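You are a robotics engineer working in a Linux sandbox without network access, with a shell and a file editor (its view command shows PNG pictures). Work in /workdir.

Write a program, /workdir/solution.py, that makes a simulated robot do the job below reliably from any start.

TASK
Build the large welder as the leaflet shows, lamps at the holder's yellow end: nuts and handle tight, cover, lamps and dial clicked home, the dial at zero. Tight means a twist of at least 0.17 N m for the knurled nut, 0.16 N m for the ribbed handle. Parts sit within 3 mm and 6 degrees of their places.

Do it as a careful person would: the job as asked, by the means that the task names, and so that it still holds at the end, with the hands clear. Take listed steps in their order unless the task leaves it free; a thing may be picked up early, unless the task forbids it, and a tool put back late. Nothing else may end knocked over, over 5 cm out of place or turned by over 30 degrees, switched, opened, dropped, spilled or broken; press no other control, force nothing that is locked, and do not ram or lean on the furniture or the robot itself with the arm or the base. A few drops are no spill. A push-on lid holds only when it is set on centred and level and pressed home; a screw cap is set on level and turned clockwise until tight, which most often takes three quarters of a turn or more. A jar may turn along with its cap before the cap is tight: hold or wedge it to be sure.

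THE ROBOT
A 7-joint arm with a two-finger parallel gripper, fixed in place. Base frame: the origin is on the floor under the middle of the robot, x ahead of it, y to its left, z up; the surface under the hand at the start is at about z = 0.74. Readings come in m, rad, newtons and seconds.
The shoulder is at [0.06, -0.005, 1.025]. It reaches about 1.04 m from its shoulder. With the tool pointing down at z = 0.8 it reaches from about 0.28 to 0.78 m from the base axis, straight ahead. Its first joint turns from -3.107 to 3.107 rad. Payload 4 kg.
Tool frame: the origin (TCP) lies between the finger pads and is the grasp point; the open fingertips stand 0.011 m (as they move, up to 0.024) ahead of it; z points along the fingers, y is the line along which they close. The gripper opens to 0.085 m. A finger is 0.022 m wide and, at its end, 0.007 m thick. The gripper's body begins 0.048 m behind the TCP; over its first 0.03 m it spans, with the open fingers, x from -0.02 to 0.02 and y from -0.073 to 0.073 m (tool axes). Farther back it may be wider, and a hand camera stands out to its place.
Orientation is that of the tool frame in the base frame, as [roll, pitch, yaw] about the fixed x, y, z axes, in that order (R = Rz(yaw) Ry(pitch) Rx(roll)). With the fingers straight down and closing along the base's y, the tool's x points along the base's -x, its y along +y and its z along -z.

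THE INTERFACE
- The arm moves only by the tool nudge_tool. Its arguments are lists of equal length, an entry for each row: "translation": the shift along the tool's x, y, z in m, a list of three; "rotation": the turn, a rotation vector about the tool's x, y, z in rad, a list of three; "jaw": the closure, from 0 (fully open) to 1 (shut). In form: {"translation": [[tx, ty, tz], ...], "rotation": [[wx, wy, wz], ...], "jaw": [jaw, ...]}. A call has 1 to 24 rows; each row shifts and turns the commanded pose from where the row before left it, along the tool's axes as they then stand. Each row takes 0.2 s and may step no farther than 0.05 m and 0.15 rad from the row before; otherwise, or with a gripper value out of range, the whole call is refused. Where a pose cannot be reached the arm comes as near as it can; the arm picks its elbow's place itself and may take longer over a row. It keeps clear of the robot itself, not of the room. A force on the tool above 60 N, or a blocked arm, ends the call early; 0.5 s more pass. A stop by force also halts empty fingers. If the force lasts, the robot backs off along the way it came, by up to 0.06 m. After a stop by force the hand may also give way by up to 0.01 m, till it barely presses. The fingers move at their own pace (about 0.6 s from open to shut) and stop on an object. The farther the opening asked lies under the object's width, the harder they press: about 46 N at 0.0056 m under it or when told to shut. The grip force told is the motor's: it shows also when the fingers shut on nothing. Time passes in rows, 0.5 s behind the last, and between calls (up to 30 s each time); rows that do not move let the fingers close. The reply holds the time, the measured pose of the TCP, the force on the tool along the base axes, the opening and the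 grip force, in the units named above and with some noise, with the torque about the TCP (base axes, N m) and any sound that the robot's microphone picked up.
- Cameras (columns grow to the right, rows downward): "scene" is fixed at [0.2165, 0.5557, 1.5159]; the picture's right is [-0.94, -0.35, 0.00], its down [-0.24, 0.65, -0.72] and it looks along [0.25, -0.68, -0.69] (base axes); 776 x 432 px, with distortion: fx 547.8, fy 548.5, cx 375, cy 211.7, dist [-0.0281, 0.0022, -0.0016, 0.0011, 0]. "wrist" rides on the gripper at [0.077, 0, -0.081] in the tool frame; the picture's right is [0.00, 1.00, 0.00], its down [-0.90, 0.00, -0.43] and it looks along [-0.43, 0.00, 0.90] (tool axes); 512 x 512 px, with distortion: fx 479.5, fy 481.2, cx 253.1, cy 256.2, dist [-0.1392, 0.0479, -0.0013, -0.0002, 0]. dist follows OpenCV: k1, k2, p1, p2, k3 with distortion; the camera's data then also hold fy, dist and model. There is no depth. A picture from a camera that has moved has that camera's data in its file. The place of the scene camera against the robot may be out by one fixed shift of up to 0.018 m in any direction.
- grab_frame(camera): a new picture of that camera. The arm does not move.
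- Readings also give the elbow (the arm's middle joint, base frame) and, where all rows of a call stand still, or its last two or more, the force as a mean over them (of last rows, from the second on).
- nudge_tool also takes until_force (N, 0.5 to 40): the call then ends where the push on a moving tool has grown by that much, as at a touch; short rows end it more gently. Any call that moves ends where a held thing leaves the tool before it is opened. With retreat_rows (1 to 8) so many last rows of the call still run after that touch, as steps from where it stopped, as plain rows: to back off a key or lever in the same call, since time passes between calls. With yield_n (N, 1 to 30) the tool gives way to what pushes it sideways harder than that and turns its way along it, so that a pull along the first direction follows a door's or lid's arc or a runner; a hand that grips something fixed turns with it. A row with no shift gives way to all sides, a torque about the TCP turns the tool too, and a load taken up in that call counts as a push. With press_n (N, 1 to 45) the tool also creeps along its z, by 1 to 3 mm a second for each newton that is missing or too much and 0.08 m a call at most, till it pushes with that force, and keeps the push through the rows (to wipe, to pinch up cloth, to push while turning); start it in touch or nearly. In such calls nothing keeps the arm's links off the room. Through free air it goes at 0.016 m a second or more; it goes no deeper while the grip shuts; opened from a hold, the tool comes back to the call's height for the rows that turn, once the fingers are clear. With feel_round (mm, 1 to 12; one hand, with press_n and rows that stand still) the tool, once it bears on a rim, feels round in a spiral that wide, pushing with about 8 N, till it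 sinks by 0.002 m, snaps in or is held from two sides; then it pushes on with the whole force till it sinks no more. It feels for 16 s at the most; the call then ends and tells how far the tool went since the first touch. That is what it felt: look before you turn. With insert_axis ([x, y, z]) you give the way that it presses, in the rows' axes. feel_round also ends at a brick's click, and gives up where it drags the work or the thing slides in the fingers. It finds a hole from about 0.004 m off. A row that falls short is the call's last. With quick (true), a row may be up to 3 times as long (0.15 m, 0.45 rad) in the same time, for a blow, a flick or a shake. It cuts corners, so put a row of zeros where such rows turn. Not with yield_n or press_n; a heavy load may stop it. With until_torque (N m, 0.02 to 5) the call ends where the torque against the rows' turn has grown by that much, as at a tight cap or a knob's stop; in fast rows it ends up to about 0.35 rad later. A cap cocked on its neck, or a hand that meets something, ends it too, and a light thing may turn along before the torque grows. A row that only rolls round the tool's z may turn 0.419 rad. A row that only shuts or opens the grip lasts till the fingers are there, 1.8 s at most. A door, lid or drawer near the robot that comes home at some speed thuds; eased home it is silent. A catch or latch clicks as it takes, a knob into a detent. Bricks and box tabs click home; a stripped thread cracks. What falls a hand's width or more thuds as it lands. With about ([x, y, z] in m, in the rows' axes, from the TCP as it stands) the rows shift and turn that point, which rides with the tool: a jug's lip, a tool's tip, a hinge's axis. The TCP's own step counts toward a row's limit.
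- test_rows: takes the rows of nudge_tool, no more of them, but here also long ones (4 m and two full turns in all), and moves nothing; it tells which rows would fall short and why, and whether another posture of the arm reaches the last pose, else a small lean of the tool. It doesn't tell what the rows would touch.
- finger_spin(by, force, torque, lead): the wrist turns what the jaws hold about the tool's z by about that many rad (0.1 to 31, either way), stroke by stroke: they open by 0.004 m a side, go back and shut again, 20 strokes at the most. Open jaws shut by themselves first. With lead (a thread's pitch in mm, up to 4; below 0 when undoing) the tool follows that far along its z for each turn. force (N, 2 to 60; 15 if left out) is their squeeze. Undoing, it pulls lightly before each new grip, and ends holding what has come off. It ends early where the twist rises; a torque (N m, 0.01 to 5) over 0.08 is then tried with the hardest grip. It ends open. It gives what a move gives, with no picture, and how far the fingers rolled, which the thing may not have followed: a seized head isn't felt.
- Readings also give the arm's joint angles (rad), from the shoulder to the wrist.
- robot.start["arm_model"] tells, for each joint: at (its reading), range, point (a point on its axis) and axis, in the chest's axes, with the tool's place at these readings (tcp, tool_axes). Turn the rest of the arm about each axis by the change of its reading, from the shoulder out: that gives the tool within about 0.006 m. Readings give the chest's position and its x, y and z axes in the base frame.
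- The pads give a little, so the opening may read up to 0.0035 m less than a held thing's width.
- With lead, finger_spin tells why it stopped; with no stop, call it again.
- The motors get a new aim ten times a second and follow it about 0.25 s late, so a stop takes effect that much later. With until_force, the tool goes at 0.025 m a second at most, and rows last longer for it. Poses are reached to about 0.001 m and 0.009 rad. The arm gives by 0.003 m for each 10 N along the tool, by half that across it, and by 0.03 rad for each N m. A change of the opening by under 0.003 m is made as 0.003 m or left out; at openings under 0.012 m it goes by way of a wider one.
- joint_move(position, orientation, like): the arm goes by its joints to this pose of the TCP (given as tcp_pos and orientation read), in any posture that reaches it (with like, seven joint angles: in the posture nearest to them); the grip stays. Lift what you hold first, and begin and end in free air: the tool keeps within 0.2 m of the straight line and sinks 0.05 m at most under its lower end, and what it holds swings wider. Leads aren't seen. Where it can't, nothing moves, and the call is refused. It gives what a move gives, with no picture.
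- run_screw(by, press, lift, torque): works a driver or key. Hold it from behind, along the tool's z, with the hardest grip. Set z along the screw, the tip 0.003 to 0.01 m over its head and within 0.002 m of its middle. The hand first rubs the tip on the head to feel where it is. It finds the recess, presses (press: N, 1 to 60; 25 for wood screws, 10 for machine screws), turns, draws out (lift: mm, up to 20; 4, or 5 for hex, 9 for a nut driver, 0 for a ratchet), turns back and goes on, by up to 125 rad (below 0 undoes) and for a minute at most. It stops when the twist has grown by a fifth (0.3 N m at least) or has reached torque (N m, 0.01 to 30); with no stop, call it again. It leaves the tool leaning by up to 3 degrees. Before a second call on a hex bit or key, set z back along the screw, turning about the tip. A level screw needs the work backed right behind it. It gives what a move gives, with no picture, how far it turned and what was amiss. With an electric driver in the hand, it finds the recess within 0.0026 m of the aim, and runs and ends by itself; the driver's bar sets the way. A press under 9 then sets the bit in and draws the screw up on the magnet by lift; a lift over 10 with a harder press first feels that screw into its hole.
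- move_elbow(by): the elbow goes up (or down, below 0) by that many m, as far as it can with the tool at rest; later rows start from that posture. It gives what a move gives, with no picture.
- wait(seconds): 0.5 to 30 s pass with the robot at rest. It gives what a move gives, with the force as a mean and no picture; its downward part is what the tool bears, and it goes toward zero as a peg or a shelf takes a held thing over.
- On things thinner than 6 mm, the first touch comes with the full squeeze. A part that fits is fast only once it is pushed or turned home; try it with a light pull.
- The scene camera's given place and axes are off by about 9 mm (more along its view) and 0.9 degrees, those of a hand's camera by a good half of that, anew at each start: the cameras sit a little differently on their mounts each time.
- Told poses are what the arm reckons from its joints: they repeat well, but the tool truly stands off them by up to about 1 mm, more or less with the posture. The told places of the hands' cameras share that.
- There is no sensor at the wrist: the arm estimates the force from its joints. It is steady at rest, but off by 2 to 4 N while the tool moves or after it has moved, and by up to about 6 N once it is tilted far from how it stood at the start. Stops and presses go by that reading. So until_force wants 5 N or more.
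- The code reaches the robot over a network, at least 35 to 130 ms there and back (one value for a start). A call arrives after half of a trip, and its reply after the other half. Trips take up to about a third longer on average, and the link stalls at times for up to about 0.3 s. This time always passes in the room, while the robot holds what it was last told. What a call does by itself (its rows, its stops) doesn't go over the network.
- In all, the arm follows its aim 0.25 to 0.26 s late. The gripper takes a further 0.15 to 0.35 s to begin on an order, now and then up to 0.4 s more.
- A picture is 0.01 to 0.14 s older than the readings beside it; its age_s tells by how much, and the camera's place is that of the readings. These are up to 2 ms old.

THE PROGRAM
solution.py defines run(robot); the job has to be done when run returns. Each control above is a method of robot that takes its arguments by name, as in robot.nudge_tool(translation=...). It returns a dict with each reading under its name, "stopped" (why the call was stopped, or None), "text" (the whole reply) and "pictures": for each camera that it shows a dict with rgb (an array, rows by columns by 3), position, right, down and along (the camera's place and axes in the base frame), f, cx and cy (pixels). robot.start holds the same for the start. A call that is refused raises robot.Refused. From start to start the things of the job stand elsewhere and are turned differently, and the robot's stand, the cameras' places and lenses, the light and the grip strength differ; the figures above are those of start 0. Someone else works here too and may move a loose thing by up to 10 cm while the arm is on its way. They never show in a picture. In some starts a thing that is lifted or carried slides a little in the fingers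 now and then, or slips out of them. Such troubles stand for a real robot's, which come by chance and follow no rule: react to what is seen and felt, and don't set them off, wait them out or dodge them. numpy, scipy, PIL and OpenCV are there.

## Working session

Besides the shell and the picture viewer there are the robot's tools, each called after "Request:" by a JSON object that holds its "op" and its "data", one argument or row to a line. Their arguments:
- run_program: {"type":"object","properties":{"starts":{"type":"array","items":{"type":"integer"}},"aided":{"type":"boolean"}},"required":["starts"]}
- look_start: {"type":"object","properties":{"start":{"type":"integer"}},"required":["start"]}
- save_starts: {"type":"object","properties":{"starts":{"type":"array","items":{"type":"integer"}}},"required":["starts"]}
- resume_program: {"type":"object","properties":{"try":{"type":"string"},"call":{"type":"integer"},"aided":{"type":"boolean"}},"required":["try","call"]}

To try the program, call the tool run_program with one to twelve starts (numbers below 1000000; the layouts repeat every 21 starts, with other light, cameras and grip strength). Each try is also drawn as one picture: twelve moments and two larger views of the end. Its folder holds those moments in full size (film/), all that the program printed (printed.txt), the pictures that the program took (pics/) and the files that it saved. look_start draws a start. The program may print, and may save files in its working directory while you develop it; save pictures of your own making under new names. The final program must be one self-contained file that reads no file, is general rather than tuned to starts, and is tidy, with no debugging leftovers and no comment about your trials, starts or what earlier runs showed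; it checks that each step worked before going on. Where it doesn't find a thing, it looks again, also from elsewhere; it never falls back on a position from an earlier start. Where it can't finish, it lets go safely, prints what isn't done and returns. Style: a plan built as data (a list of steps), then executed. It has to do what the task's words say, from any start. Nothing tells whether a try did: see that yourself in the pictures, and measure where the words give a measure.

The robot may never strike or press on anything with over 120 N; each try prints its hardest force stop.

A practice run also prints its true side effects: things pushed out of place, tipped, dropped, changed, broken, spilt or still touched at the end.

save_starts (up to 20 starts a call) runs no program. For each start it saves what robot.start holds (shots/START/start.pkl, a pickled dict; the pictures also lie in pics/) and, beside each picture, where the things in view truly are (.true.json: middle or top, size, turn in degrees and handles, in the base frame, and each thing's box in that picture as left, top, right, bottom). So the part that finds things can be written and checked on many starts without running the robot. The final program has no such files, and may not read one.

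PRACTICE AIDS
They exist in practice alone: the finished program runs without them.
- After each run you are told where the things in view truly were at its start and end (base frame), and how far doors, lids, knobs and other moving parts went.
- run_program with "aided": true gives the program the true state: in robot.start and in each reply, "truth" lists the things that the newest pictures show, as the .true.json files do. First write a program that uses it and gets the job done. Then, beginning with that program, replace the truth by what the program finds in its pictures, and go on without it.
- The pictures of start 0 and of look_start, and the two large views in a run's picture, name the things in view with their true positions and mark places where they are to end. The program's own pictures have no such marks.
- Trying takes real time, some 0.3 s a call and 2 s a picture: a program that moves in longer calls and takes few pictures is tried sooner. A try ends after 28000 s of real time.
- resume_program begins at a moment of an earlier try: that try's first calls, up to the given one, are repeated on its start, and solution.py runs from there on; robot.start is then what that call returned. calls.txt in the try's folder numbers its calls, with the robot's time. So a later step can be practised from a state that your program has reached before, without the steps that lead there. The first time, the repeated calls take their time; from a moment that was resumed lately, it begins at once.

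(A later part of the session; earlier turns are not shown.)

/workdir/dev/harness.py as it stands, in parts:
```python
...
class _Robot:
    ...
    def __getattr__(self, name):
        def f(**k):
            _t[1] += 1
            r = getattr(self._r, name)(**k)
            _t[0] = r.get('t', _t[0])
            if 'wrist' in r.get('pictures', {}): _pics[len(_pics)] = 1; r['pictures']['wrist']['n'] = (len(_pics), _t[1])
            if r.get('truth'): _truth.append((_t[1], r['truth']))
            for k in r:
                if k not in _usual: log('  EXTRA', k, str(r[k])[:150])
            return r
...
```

```bash
cd /workdir && grep -e spin -e EXTRA runs/012_start3/log.txt runs/012_start7/log.txt | sed 's/tcp_pos.*gripper_width/gw/; s/joint angles.*joints allow/ja/; s/chest position.*//' | cut -c1-420
```

```text
runs/012_start3/log.txt:   2    8   EXTRA taken 
runs/012_start3/log.txt:   4   11   EXTRA taken 
runs/012_start3/log.txt:   6   13   EXTRA taken 
runs/012_start3/log.txt:   8   14   EXTRA taken 
runs/012_start3/log.txt:  10   16   EXTRA taken 
runs/012_start3/log.txt:  12   18   EXTRA taken 
runs/012_start3/log.txt:  14   19   EXTRA taken 
runs/012_start3/log.txt:  16   21   EXTRA taken 
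runs/012_start3/log.txt:  18   23   EXTRA taken 
runs/012_start3/log.txt:  20   24   EXTRA taken 
runs/012_start3/log.txt:  22   26   EXTRA taken 
runs/012_start3/log.txt:  24   28   EXTRA taken 
runs/012_start3/log.txt:  26   29   EXTRA taken 
runs/012_start3/log.txt:  28   31   EXTRA taken 
runs/012_start3/log.txt:  30   32   EXTRA taken 
runs/012_start3/log.txt:  32   34   EXTRA taken 
runs/012_start3/log.txt:  34   36   EXTRA taken 
runs/012_start3/log.txt:  36   38   EXTRA taken 
runs/012_start3/log.txt:  38   40   EXTRA taken 
runs/012_start3/log.txt:  40   43   EXTRA taken 
runs/012_start3/log.txt:  42   47   EXTRA taken 
runs/012_start3/log.txt:  44   50   EXTRA taken 
runs/012_start3/log.txt:  46   53   EXTRA taken 
runs/012_start3/log.txt:  48   83   EXTRA taken 
runs/012_start3/log.txt:  50   85   EXTRA taken 
runs/012_start3/log.txt:  52   86   EXTRA taken 
runs/012_start3/log.txt:  56   92   EXTRA taken 
runs/012_start3/log.txt:  59   96   EXTRA taken 
runs/012_start3/log.txt:  61   98   EXTRA taken 
runs/012_start3/log.txt:  63   99   EXTRA taken 
runs/012_start3/log.txt:  65  104   EXTRA taken 
runs/012_start3/log.txt:  69  109   EXTRA taken 
runs/012_start3/log.txt:  71  111   EXTRA taken 
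runs/012_start3/log.txt:  73  115   EXTRA taken 
runs/012_start3/log.txt:  75  117   EXTRA taken 
runs/012_start3/log.txt:  77  119   EXTRA taken 
runs/012_start3/log.txt:  81  124   EXTRA taken 
runs/012_start3/log.txt:  84  129   EXTRA taken 
runs/012_start3/log.txt:  86  130   EXTRA taken 
runs/012_start3/log.txt:  88  131   EXTRA taken 
runs/012_start3/log.txt:  90  136   EXTRA taken 
runs/012_start3/log.txt:  94  142   EXTRA taken 
runs/012_start3/log.txt:  96  144   EXTRA taken 
runs/012_start3/log.txt:  98  149   EXTRA taken 
runs/012_start3/log.txt: 100  151   EXTRA taken 
runs/012_start3/log.txt: 102  153   EXTRA taken 
runs/012_start3/log.txt: 106  158   EXTRA taken 
runs/012_start3/log.txt: 109  165   EXTRA taken 
runs/012_start3/log.txt: 111  167   EXTRA taken 
runs/012_start3/log.txt: 113  168   EXTRA taken 
runs/012_start3/log.txt: 115  176   EXTRA stopped in row 4 the force on the tool changed by as much as was asked; the commanded pose now lies on the row's line, as far along as the tool got
runs/012_start3/log.txt: 116  177   EXTRA stopped in row 4 the force on the tool changed by as much as was asked; the commanded pose now lies on the row's line, as far along as the tool got
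runs/012_start3/log.txt: 117  177   EXTRA taken 
runs/012_start3/log.txt: 118  194   EXTRA the tool went since the first touch [0.0011, -0.0002, -0.0003]
runs/012_start3/log.txt: 119  196   EXTRA stopped in row 4 the force on the tool changed by as much as was asked; the commanded pose now lies on the row's line, as far along as the tool got
runs/012_start3/log.txt: 120  197   EXTRA stopped in row 4 the force on the tool changed by as much as was asked; the commanded pose now lies on the row's line, as far along as the tool got
runs/012_start3/log.txt: 121  197   EXTRA taken 
runs/012_start3/log.txt: 125  202   EXTRA taken 
runs/012_start3/log.txt: 127  205   EXTRA taken 
runs/012_start3/log.txt: 129  209   EXTRA taken 
runs/012_start3/log.txt: 131  213   EXTRA taken 
runs/012_start3/log.txt: 133  217   EXTRA taken 
runs/012_start3/log.txt: 137  222   EXTRA taken 
runs/012_start3/log.txt: 140  226   EXTRA taken 
runs/012_start3/log.txt: 142  228   EXTRA taken 
runs/012_start3/log.txt: 144  229   EXTRA taken 
runs/012_start3/log.txt: 147  236   EXTRA taken 
runs/012_start3/log.txt: 151  242   EXTRA taken 
runs/012_start3/log.txt: 153  244   EXTRA taken 
runs/012_start3/log.txt: 155  247   EXTRA taken 
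runs/012_start3/log.txt: 157  250   EXTRA taken 
runs/012_start3/log.txt: 159  252   EXTRA taken 
runs/012_start3/log.txt: 163  258   EXTRA taken 
runs/012_start3/log.txt: 166  263   EXTRA taken 
runs/012_start3/log.txt: 168  264   EXTRA taken 
runs/012_start3/log.txt: 170  266   EXTRA taken 
runs/012_start3/log.txt: 171  268   EXTRA stopped in row 8 the force on the tool changed by as much as was asked; the commanded pose now lies on the row's line, as far along as the tool got
runs/012_start3/log.txt: 174  275   EXTRA taken 
runs/012_start3/log.txt: 179  282   EXTRA taken 
runs/012_start3/log.txt: 181  285   EXTRA taken 
runs/012_start3/log.txt: 183  289   EXTRA taken 
runs/012_start3/log.txt: 185  291   EXTRA taken 
runs/012_start3/log.txt: 187  294   EXTRA taken 
runs/012_start3/log.txt: 189  296   EXTRA taken 
runs/012_start3/log.txt: 191  299   EXTRA taken 
runs/012_start3/log.txt: 193  301   EXTRA taken 
runs/012_start3/log.txt: 195  304   EXTRA taken 
runs/012_start3/log.txt: 197  306   EXTRA taken 
runs/012_start3/log.txt: 199  309   EXTRA taken 
runs/012_start3/log.txt: 203  314   EXTRA taken 
runs/012_start3/log.txt: 206  319   EXTRA taken 
runs/012_start3/log.txt: 208  320   EXTRA taken 
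runs/012_start3/log.txt: 210  322   EXTRA taken 
runs/012_start3/log.txt: 213  330   EXTRA taken 
runs/012_start3/log.txt: 218  337   EXTRA taken 
runs/012_start3/log.txt: 220  340   EXTRA taken 
runs/012_start3/log.txt: 222  344   EXTRA taken 
runs/012_start3/log.txt: 224  346   EXTRA taken 
runs/012_start3/log.txt: 226  348   EXTRA taken 
runs/012_start3/log.txt: 230  354   EXTRA taken 
runs/012_start3/log.txt: 233  359   EXTRA taken 
runs/012_start3/log.txt: 235  361   EXTRA taken 
runs/012_start3/log.txt: 237  362   EXTRA taken 
runs/012_start3/log.txt: 239  367   EXTRA taken 
runs/012_start3/log.txt: 244  373   EXTRA taken 
runs/012_start3/log.txt: 246  375   EXTRA taken 
runs/012_start3/log.txt: 248  379   EXTRA taken 
runs/012_start3/log.txt: 250  381   EXTRA taken 
runs/012_start3/log.txt: 252  384   EXTRA taken 
runs/012_start3/log.txt: 256  389   EXTRA taken 
runs/012_start3/log.txt: 259  393   EXTRA taken 
runs/012_start3/log.txt: 261  395   EXTRA taken 
runs/012_start3/log.txt: 263  396   EXTRA taken 
runs/012_start3/log.txt: 264  398   EXTRA stopped in row 7 the force on the tool changed by as much as was asked; the commanded pose now lies on the row's line, as far along as the tool got
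runs/012_start3/log.txt: 265  400   EXTRA stopped in row 4 the force on the tool changed by as much as was asked; the commanded pose now lies on the row's line, as far along as the tool got
runs/012_start3/log.txt: 266  400   EXTRA taken 
runs/012_start3/log.txt: 267  406   EXTRA the tool went since the first touch [0.0011, 0.0011, -0.0336]
runs/012_start3/log.txt: 267  406   EXTRA stopped in row 2 it sank and bears again, or is held from two sides; the commanded pose is now the measured one
runs/012_start3/log.txt: 269  407   EXTRA taken 
runs/012_start3/log.txt: 273  413   EXTRA taken 
runs/012_start3/log.txt: 275  415   EXTRA taken 
runs/012_start3/log.txt: 277  419   EXTRA taken 
runs/012_start3/log.txt: 279  421   EXTRA taken 
runs/012_start3/log.txt: 281  423   EXTRA taken 
runs/012_start3/log.txt: 285  428   EXTRA taken 
runs/012_start3/log.txt: 288  433   EXTRA taken 
runs/012_start3/log.txt: 290  434   EXTRA taken 
runs/012_start3/log.txt: 292  436   EXTRA taken 
runs/012_start3/log.txt: 293  438   EXTRA stopped in row 8 the force on the tool changed by as much as was asked; the commanded pose now lies on the row's line, as far along as the tool got
runs/012_start3/log.txt: 294  440   EXTRA stopped in row 5 the force on the tool changed by as much as was asked; the commanded pose now lies on the row's line, as far along as the tool got
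runs/012_start3/log.txt: 295  440   EXTRA taken 
runs/012_start3/log.txt: 296  448   EXTRA the tool went since the first touch [-0.001, 0.0021, -0.0336]
runs/012_start3/log.txt: 296  448   EXTRA stopped in row 2 it sank and bears again, or is held from two sides; the commanded pose is now the measured one
runs/012_start3/log.txt: 298  449   EXTRA taken 
runs/012_start3/log.txt: 302  454   EXTRA taken 
runs/012_start3/log.txt: 304  457   EXTRA taken 
runs/012_start3/log.txt: 306  460   EXTRA taken 
runs/012_start3/log.txt: 308  462   EXTRA taken 
runs/012_start3/log.txt: 310  464   EXTRA taken 
runs/012_start3/log.txt: 314  470   EXTRA taken 
runs/012_start3/log.txt: 317  477   EXTRA taken 
runs/012_start3/log.txt: 319  478   EXTRA taken 
runs/012_start3/log.txt: 321  480   EXTRA taken 
runs/012_start3/log.txt: 323  483   EXTRA taken 
runs/012_start3/log.txt: 327  488   EXTRA taken 
runs/012_start3/log.txt: 329  490   EXTRA taken 
runs/012_start3/log.txt: 331  494   EXTRA taken 
runs/012_start3/log.txt: 333  496   EXTRA taken 
runs/012_start3/log.txt: 335  498   EXTRA taken 
runs/012_start3/log.txt: 339  503   EXTRA taken 
runs/012_start3/log.txt: 342  508   EXTRA taken 
runs/012_start3/log.txt: 344  509   EXTRA taken 
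runs/012_start3/log.txt: 346  510   EXTRA taken 
runs/012_start3/log.txt: 347  513   EXTRA stopped in row 10 the force on the tool changed by as much as was asked; the commanded pose now lies on the row's line, as far along as the tool got
runs/012_start3/log.txt: 348  514   EXTRA stopped in row 4 the force on the tool changed by as much as was asked; the commanded pose now lies on the row's line, as far along as the tool got
runs/012_start3/log.txt: 349  514   EXTRA taken 
runs/012_start3/log.txt: 350  577   EXTRA fingers rolled 16.057
runs/012_start3/log.txt: 350  577   EXTRA strokes 6
runs/012_start3/log.txt: 350  577   spin t: 576.8; gw: 0.032; gripper_force: 0.1; joint angles: [-0.003, 0.806, 0.873, 1.384, -0.618, 1.223, -2.838]; elbow: [0.367, -0.0081, 1.312]; 
runs/012_start3/log.txt: 351  648   EXTRA fingers rolled 15.708
runs/012_start3/log.txt: 351  648   EXTRA strokes 6
runs/012_start3/log.txt: 351  648   spin t: 647.8; gw: 0.032; gripper_force: 0.1; joint angles: [0.009, 0.822, 0.902, 1.375, -0.637, 1.246, -2.824]; elbow: [0.372, -0.0048, 1.308]; 
runs/012_start3/log.txt: 352  687   EXTRA fingers rolled 5.62
runs/012_start3/log.txt: 352  687   EXTRA strokes 4
runs/012_start3/log.txt: 352  687   spin t: 686.9; gw: 0.0316; gripper_force: 0.0; joint angles: [-0.127, 0.742, 0.618, 1.374, -0.431, 1.162, -1.78]; elbow: [0.3439, -0.0431, 1.3331]; 
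runs/012_start3/log.txt: 356  692   EXTRA taken 
runs/012_start3/log.txt: 358  694   EXTRA taken 
runs/012_start3/log.txt: 362  702   EXTRA taken 
runs/012_start3/log.txt: 364  705   EXTRA taken 
runs/012_start3/log.txt: 366  710   EXTRA taken 
runs/012_start3/log.txt: 370  714   EXTRA taken 
runs/012_start3/log.txt: 372  719   EXTRA stopped in row 12 the held thing left the tool; the commanded pose is now the measured one
runs/012_start7/log.txt:   2    9   EXTRA taken 
runs/012_start7/log.txt:   4   12   EXTRA taken 
runs/012_start7/log.txt:   6   14   EXTRA taken 
runs/012_start7/log.txt:   8   16   EXTRA taken 
runs/012_start7/log.txt:  10   17   EXTRA taken 
runs/012_start7/log.txt:  12   19   EXTRA taken 
runs/012_start7/log.txt:  14   21   EXTRA taken 
runs/012_start7/log.txt:  16   22   EXTRA taken 
runs/012_start7/log.txt:  18   24   EXTRA taken 
runs/012_start7/log.txt:  20   26   EXTRA taken 
runs/012_start7/log.txt:  22   28   EXTRA taken 
runs/012_start7/log.txt:  24   29   EXTRA taken 
runs/012_start7/log.txt:  26   31   EXTRA taken 
runs/012_start7/log.txt:  28   32   EXTRA taken 
runs/012_start7/log.txt:  30   34   EXTRA taken 
runs/012_start7/log.txt:  32   36   EXTRA taken 
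runs/012_start7/log.txt:  34   37   EXTRA taken 
runs/012_start7/log.txt:  36   39   EXTRA taken 
runs/012_start7/log.txt:  38   41   EXTRA taken 
runs/012_start7/log.txt:  40   45   EXTRA taken 
runs/012_start7/log.txt:  42   48   EXTRA taken 
runs/012_start7/log.txt:  44   51   EXTRA taken 
runs/012_start7/log.txt:  46   55   EXTRA taken 
runs/012_start7/log.txt:  50   86   EXTRA taken 
runs/012_start7/log.txt:  52   88   EXTRA taken 
runs/012_start7/log.txt:  54   90   EXTRA taken 
runs/012_start7/log.txt:  58   96   EXTRA taken 
runs/012_start7/log.txt:  61  100   EXTRA taken 
runs/012_start7/log.txt:  63  102   EXTRA taken 
runs/012_start7/log.txt:  65  103   EXTRA taken 
runs/012_start7/log.txt:  67  107   EXTRA taken 
runs/012_start7/log.txt:  71  112   EXTRA taken 
runs/012_start7/log.txt:  73  114   EXTRA taken 
runs/012_start7/log.txt:  75  119   EXTRA taken 
runs/012_start7/log.txt:  77  121   EXTRA taken 
runs/012_start7/log.txt:  79  123   EXTRA taken 
runs/012_start7/log.txt:  83  128   EXTRA taken 
runs/012_start7/log.txt:  86  134   EXTRA taken 
runs/012_start7/log.txt:  88  136   EXTRA taken 
runs/012_start7/log.txt:  90  138   EXTRA taken 
runs/012_start7/log.txt:  91  142   EXTRA stopped in row 20 the force on the tool changed by as much as was asked; the commanded pose now lies on the row's line, as far along as the tool got
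runs/012_start7/log.txt:  92  144   EXTRA stopped in row 4 the force on the tool changed by as much as was asked; the commanded pose now lies on the row's line, as far along as the tool got
runs/012_start7/log.txt:  93  144   EXTRA taken 
runs/012_start7/log.txt:  94  161   EXTRA the tool went since the first touch [0.0005, 0.0006, -0.0003]
runs/012_start7/log.txt:  95  163   EXTRA stopped in row 4 the force on the tool changed by as much as was asked; the commanded pose now lies on the row's line, as far along as the tool got
runs/012_start7/log.txt:  97  164   EXTRA taken 
runs/012_start7/log.txt: 101  170   EXTRA taken 
runs/012_start7/log.txt: 103  172   EXTRA taken 
runs/012_start7/log.txt: 105  176   EXTRA taken 
runs/012_start7/log.txt: 107  178   EXTRA taken 
runs/012_start7/log.txt: 109  181   EXTRA taken 
runs/012_start7/log.txt: 113  186   EXTRA taken 
runs/012_start7/log.txt: 116  192   EXTRA taken 
runs/012_start7/log.txt: 118  194   EXTRA taken 
runs/012_start7/log.txt: 120  195   EXTRA taken 
runs/012_start7/log.txt: 123  202   EXTRA taken 
runs/012_start7/log.txt: 124  219   EXTRA the tool went since the first touch [0.0009, 0.0, -0.0005]
runs/012_start7/log.txt: 126  220   EXTRA taken 
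runs/012_start7/log.txt: 131  227   EXTRA taken 
runs/012_start7/log.txt: 133  229   EXTRA taken 
runs/012_start7/log.txt: 135  233   EXTRA taken 
runs/012_start7/log.txt: 137  235   EXTRA taken 
runs/012_start7/log.txt: 139  238   EXTRA taken 
runs/012_start7/log.txt: 143  243   EXTRA taken 
runs/012_start7/log.txt: 146  248   EXTRA taken 
runs/012_start7/log.txt: 148  250   EXTRA taken 
runs/012_start7/log.txt: 150  251   EXTRA taken 
runs/012_start7/log.txt: 152  259   EXTRA stopped in row 4 the force on the tool changed by as much as was asked; the commanded pose now lies on the row's line, as far along as the tool got
runs/012_start7/log.txt: 153  260   EXTRA stopped in row 4 the force on the tool changed by as much as was asked; the commanded pose now lies on the row's line, as far along as the tool got
runs/012_start7/log.txt: 154  260   EXTRA taken 
runs/012_start7/log.txt: 155  277   EXTRA the tool went since the first touch [0.0008, 0.0, -0.0003]
runs/012_start7/log.txt: 156  279   EXTRA stopped in row 4 the force on the tool changed by as much as was asked; the commanded pose now lies on the row's line, as far along as the tool got
runs/012_start7/log.txt: 157  280   EXTRA stopped in row 4 the force on the tool changed by as much as was asked; the commanded pose now lies on the row's line, as far along as the tool got
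runs/012_start7/log.txt: 158  280   EXTRA taken 
runs/012_start7/log.txt: 162  286   EXTRA taken 
runs/012_start7/log.txt: 164  288   EXTRA taken 
runs/012_start7/log.txt: 166  293   EXTRA taken 
runs/012_start7/log.txt: 168  295   EXTRA taken 
runs/012_start7/log.txt: 170  297   EXTRA taken 
runs/012_start7/log.txt: 174  302   EXTRA taken 
runs/012_start7/log.txt: 177  308   EXTRA taken 
runs/012_start7/log.txt: 179  310   EXTRA taken 
runs/012_start7/log.txt: 181  311   EXTRA taken 
runs/012_start7/log.txt: 182  313   EXTRA stopped in row 8 the force on the tool changed by as much as was asked; the commanded pose now lies on the row's line, as far along as the tool got
runs/012_start7/log.txt: 183  315   EXTRA stopped in row 5 the force on the tool changed by as much as was asked; the commanded pose now lies on the row's line, as far along as the tool got
runs/012_start7/log.txt: 184  315   EXTRA taken 
runs/012_start7/log.txt: 185  332   EXTRA the tool went since the first touch [-0.0013, 0.0022, -0.0637]
runs/012_start7/log.txt: 185  332   EXTRA stopped in row 2 it sank and bears again, or is held from two sides; the commanded pose is now the measured one
runs/012_start7/log.txt: 187  333   EXTRA taken 
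runs/012_start7/log.txt: 192  340   EXTRA taken 
runs/012_start7/log.txt: 194  342   EXTRA taken 
runs/012_start7/log.txt: 196  346   EXTRA taken 
runs/012_start7/log.txt: 198  348   EXTRA taken 
runs/012_start7/log.txt: 200  350   EXTRA taken 
runs/012_start7/log.txt: 204  355   EXTRA taken 
runs/012_start7/log.txt: 207  360   EXTRA taken 
runs/012_start7/log.txt: 209  361   EXTRA taken 
runs/012_start7/log.txt: 211  362   EXTRA taken 
runs/012_start7/log.txt: 214  370   EXTRA taken 
runs/012_start7/log.txt: 219  379   EXTRA taken 
runs/012_start7/log.txt: 221  382   EXTRA taken 
runs/012_start7/log.txt: 223  385   EXTRA taken 
runs/012_start7/log.txt: 225  388   EXTRA taken 
runs/012_start7/log.txt: 227  389   EXTRA taken 
runs/012_start7/log.txt: 231  395   EXTRA taken 
runs/012_start7/log.txt: 234  401   EXTRA taken 
runs/012_start7/log.txt: 236  403   EXTRA taken 
runs/012_start7/log.txt: 238  404   EXTRA taken 
runs/012_start7/log.txt: 240  409   EXTRA taken 
runs/012_start7/log.txt: 244  414   EXTRA taken 
runs/012_start7/log.txt: 246  416   EXTRA taken 
runs/012_start7/log.txt: 248  421   EXTRA taken 
runs/012_start7/log.txt: 250  423   EXTRA taken 
runs/012_start7/log.txt: 252  425   EXTRA taken 
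runs/012_start7/log.txt: 256  430   EXTRA taken 
runs/012_start7/log.txt: 259  435   EXTRA taken 
runs/012_start7/log.txt: 261  437   EXTRA taken 
runs/012_start7/log.txt: 263  438   EXTRA taken 
runs/012_start7/log.txt: 265  443   EXTRA taken 
runs/012_start7/log.txt: 269  448   EXTRA taken 
runs/012_start7/log.txt: 271  451   EXTRA taken 
runs/012_start7/log.txt: 273  454   EXTRA taken 
runs/012_start7/log.txt: 275  456   EXTRA taken 
runs/012_start7/log.txt: 277  461   EXTRA taken 
runs/012_start7/log.txt: 281  466   EXTRA taken 
runs/012_start7/log.txt: 284  470   EXTRA taken 
runs/012_start7/log.txt: 286  472   EXTRA taken 
runs/012_start7/log.txt: 288  473   EXTRA taken 
runs/012_start7/log.txt: 290  478   EXTRA taken 
runs/012_start7/log.txt: 294  483   EXTRA taken 
runs/012_start7/log.txt: 296  486   EXTRA taken 
runs/012_start7/log.txt: 298  490   EXTRA taken 
runs/012_start7/log.txt: 300  492   EXTRA taken 
runs/012_start7/log.txt: 302  494   EXTRA taken 
runs/012_start7/log.txt: 306  500   EXTRA taken 
runs/012_start7/log.txt: 309  505   EXTRA taken 
runs/012_start7/log.txt: 311  506   EXTRA taken 
runs/012_start7/log.txt: 313  508   EXTRA taken 
runs/012_start7/log.txt: 315  511   EXTRA taken 
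runs/012_start7/log.txt: 319  516   EXTRA taken 
runs/012_start7/log.txt: 321  518   EXTRA taken 
runs/012_start7/log.txt: 323  522   EXTRA taken 
runs/012_start7/log.txt: 325  524   EXTRA taken 
runs/012_start7/log.txt: 327  526   EXTRA taken 
runs/012_start7/log.txt: 331  531   EXTRA taken 
runs/012_start7/log.txt: 334  536   EXTRA taken 
runs/012_start7/log.txt: 336  538   EXTRA taken 
runs/012_start7/log.txt: 338  539   EXTRA taken 
runs/012_start7/log.txt: 339  542   EXTRA stopped in row 9 the force on the tool changed by as much as was asked; the commanded pose now lies on the row's line, as far along as the tool got
runs/012_start7/log.txt: 340  543   EXTRA stopped in row 4 the force on the tool changed by as much as was asked; the commanded pose now lies on the row's line, as far along as the tool got
runs/012_start7/log.txt: 341  543   EXTRA taken 
runs/012_start7/log.txt: 342  605   EXTRA fingers rolled 16.057
runs/012_start7/log.txt: 342  605   EXTRA strokes 6
runs/012_start7/log.txt: 342  605   spin t: 604.6; gw: 0.0319; gripper_force: 0.1; joint angles: [-0.127, 0.855, 0.859, 1.269, -0.637, 1.288, -2.779]; elbow: [0.377, -0.048, 1.2971]; 
runs/012_start7/log.txt: 343  675   EXTRA fingers rolled 15.708
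runs/012_start7/log.txt: 343  675   EXTRA strokes 6
runs/012_start7/log.txt: 343  675   spin t: 675.0; gw: 0.0319; gripper_force: 0.0; joint angles: [-0.138, 0.857, 0.853, 1.267, -0.644, 1.295, -2.777]; elbow: [0.3769, -0.0522, 1.297]; 
runs/012_start7/log.txt: 344  714   EXTRA fingers rolled 5.62
runs/012_start7/log.txt: 344  714   EXTRA strokes 4
runs/012_start7/log.txt: 344  714   spin t: 713.5; gw: 0.0316; gripper_force: 0.1; joint angles: [-0.257, 0.787, 0.576, 1.265, -0.433, 1.21, -1.707]; elbow: [0.3489, -0.082, 1.3201]; 
runs/012_start7/log.txt: 348  719   EXTRA taken 
runs/012_start7/log.txt: 350  721   EXTRA taken 
runs/012_start7/log.txt: 354  728   EXTRA taken 
runs/012_start7/log.txt: 356  732   EXTRA taken 
runs/012_start7/log.txt: 358  736   EXTRA taken 
runs/012_start7/log.txt: 362  742   EXTRA taken 
runs/012_start7/log.txt: 365  747   EXTRA taken 
runs/012_start7/log.txt: 371  755   EXTRA taken 
runs/012_start7/log.txt: 373  757   EXTRA taken 
runs/012_start7/log.txt: 375  758   EXTRA taken 
runs/012_start7/log.txt: 379  764   EXTRA taken 
runs/012_start7/log.txt: 382  768   EXTRA taken 
runs/012_start7/log.txt: 384  770   EXTRA taken 
runs/012_start7/log.txt: 386  772   EXTRA taken 
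runs/012_start7/log.txt: 387  774   EXTRA stopped in row 9 the force on the tool changed by as much as was asked; the commanded pose now lies on the row's line, as far along as the tool got
runs/012_start7/log.txt: 388  776   EXTRA stopped in row 4 the force on the tool changed by as much as was asked; the commanded pose now lies on the row's line, as far along as the tool got
runs/012_start7/log.txt: 389  776   EXTRA taken 
runs/012_start7/log.txt: 390  837   EXTRA fingers rolled 16.057
runs/012_start7/log.txt: 390  837   EXTRA strokes 6
runs/012_start7/log.txt: 390  837   spin t: 837.3; gw: 0.0331; gripper_force: 0.1; joint angles: [0.124, 0.759, 0.881, 1.48, -0.614, 1.192, -2.892]; elbow: [0.3521, 0.029, 1.327]; 
runs/012_start7/log.txt: 391  909   EXTRA fingers rolled 15.708
runs/012_start7/log.txt: 391  909   EXTRA strokes 6
runs/012_start7/log.txt: 391  909   spin t: 909.2; gw: 0.0319; gripper_force: 0.1; joint angles: [0.143, 0.777, 0.92, 1.478, -0.644, 1.204, -2.873]; elbow: [0.356, 0.0349, 1.3209]; 
runs/012_start7/log.txt: 392  948   EXTRA fingers rolled 5.62
runs/012_start7/log.txt: 392  948   EXTRA strokes 4
runs/012_start7/log.txt: 392  948   spin t: 948.0; gw: 0.0316; gripper_force: 0.2; joint angles: [-0.017, 0.681, 0.593, 1.48, -0.415, 1.098, -1.707]; elbow: [0.3268, -0.011, 1.3499]; 
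runs/012_start7/log.txt: 396  953   EXTRA taken 
runs/012_start7/log.txt: 398  955   EXTRA taken 
runs/012_start7/log.txt: 402  962   EXTRA taken 
runs/012_start7/log.txt: 404  966   EXTRA taken 
runs/012_start7/log.txt: 406  971   EXTRA taken 
runs/012_start7/log.txt: 408  973   EXTRA taken 
```

```bash
cd /workdir
sed -i "s/                if k not in _usual: log/                if k not in _usual and k != 'taken' and not k.startswith(('stopped in', 'the tool went', 'fingers rolled', 'strokes')): log/" dev/harness.py
grep -A1 " spin" runs/012_start3/log.txt | grep spin | sed 's/.*chest axes[^;]*;\?//' | cut -c1-300; grep " spin" runs/012_start3/log.txt | tail -1 | cut -c1-900
grep -e "^ *34[0-9] " -e "^ *35[3-9] " -e "^ *3[67][0-9] " runs/012_start3/log.txt | grep -v -e EXTRA -e spin | cut -c1-140 | tail -22
```

```text
 fingers rolled: 16.057; strokes: 6 0.8964
 fingers rolled: 15.708; strokes: 6 0.8961
 fingers rolled: 5.62; strokes: 4; stopped: the twist at the wrist rose to the torque asked for 0.8967
 352  687   spin t: 686.9; tcp_pos: [0.549, -0.2457, 0.8967]; orientation: [-3.136, -0.007, -2.569]; wrist_force: [-2.1, -1.5, -1.7]; mean force: [-2.03, -1.52, -1.72]; wrist_torque: [0.31, -0.23, 0.19]; gripper_width: 0.0316; gripper_force: 0.0; joint angles: [-0.127, 0.742, 0.618, 1.374, -0.431, 1.162, -1.78]; elbow: [0.3439, -0.0431, 1.3331]; chest position: [-0.0002, -0.0001, 1.0247]; chest axes: [[1.0, 0.0, 0.0], [0.0, 1.0, 0.0], [0.0, 0.0, 1.0]]; fingers rolled: 5.62; strokes: 4; stopped: the twist at the wrist rose to the torque asked for 0.8967
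 342  508   in hand [-1.5 0.1 1.3 | 0 -14 0] [-0.3 0.0  e 0.77 0.67
 342  508   base [-0.8 0.1 0.0 | -0 0 -3] arm [-0.2 0.1 -0.0 | 3 1 -2]
 344  509   in hand [-1.7 0.0 1.5 | -0 -17 0] [-0.3 -0.0 e 0.76 0.68
 344  509   base [-0.0 0.1 0.0 | -0 0 6] arm [0.2 0.5 0.1 | 3 2 -2]
 346  510   over [0.2 -0.2 -0.0 | 3 1 -1] [-0.2 -0.3 -1.3]
 347  513   stop stopped in row 10: the force on the tool changed by as much as was ask [0.5 -0.6 7.7 | 2 -1 -1] [ 0.4 -1.5 -1.7]
 347  513   down: short 6.2 [0.5 -0.6 6.2 | 2 -1 -1] [ 0.4 -1.5 -1.7]
 348  514   stop stopped in row 4: the force on the tool changed by as much as was aske [0.8 -0.6 7.7 | 2 -1 -1] [ 0.6 -1.2 -2.1]
 348  514   down: short 6.2 [0.8 -0.6 6.2 | 2 -1 -1] [ 0.6 -1.2 -2.1]
 358  694   base [-1.1 0.6 0.0 | -0 0 10]
 358  694   check knurled nut (550.2 -245.3 872.0) yaw -147.2 lean 0.5 s 0.82 [0.1 0.4 0.0 | -13 -11 -2313] from release [1.3 0.6 -3.6 | 0 0
 358  694 == second nut cpu 48 [-0.23, 0.61, 0.58, 1.4, -0.5, 1.21, -1.68]
 364  705   seen handle (686.4 -598.4 757.5) yaw 164.0 lean 90.0 s 0.81 [-0.6 -0.9 1.1 | -0 -0 2]
 364  705   seen knurled nut (660.9 -541.8 745.9) yaw 0.0 lean 0.0 s 0.80 [-0.5 -1.0 -0.4 | 0 0 0]
 364  705   staging at knurled nut (360.8 -359.6 746.3) yaw -45.0 lean 0.0 s 0.00
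 366  710   last look knurled nut (660.3 -542.0 746.3) yaw 0.0 lean 0.0 s 0.78 [-0.6 -0.2 0.0 | 0 0 0] lean 15
 369  714   gripped 21.3 of 22.0, 41 N [-0.5 0.4 0.0 | -1 -1 -4] [-0.5 -0.5 -1.1]
 370  714   in hand [-1.1 0.0 1.5 | -0 -6 0] [0.1 -0.0  e 0.75 0.72
 372  719   stop stopped in row 12: the held thing left the tool; the commanded pose is [31.5 -25.7 8.1 | 4 -5 2] [-1.9 -0.3 -0.5]
 372  719 END cpu 49
```

```bash
cd /workdir/dev && export OMP_NUM_THREADS=1 OPENBLAS_NUM_THREADS=1 && python3 v.py 012_3:111,168,235,261,319,344 -s 400 -c 272,270,140
```

```text
(no output)
```

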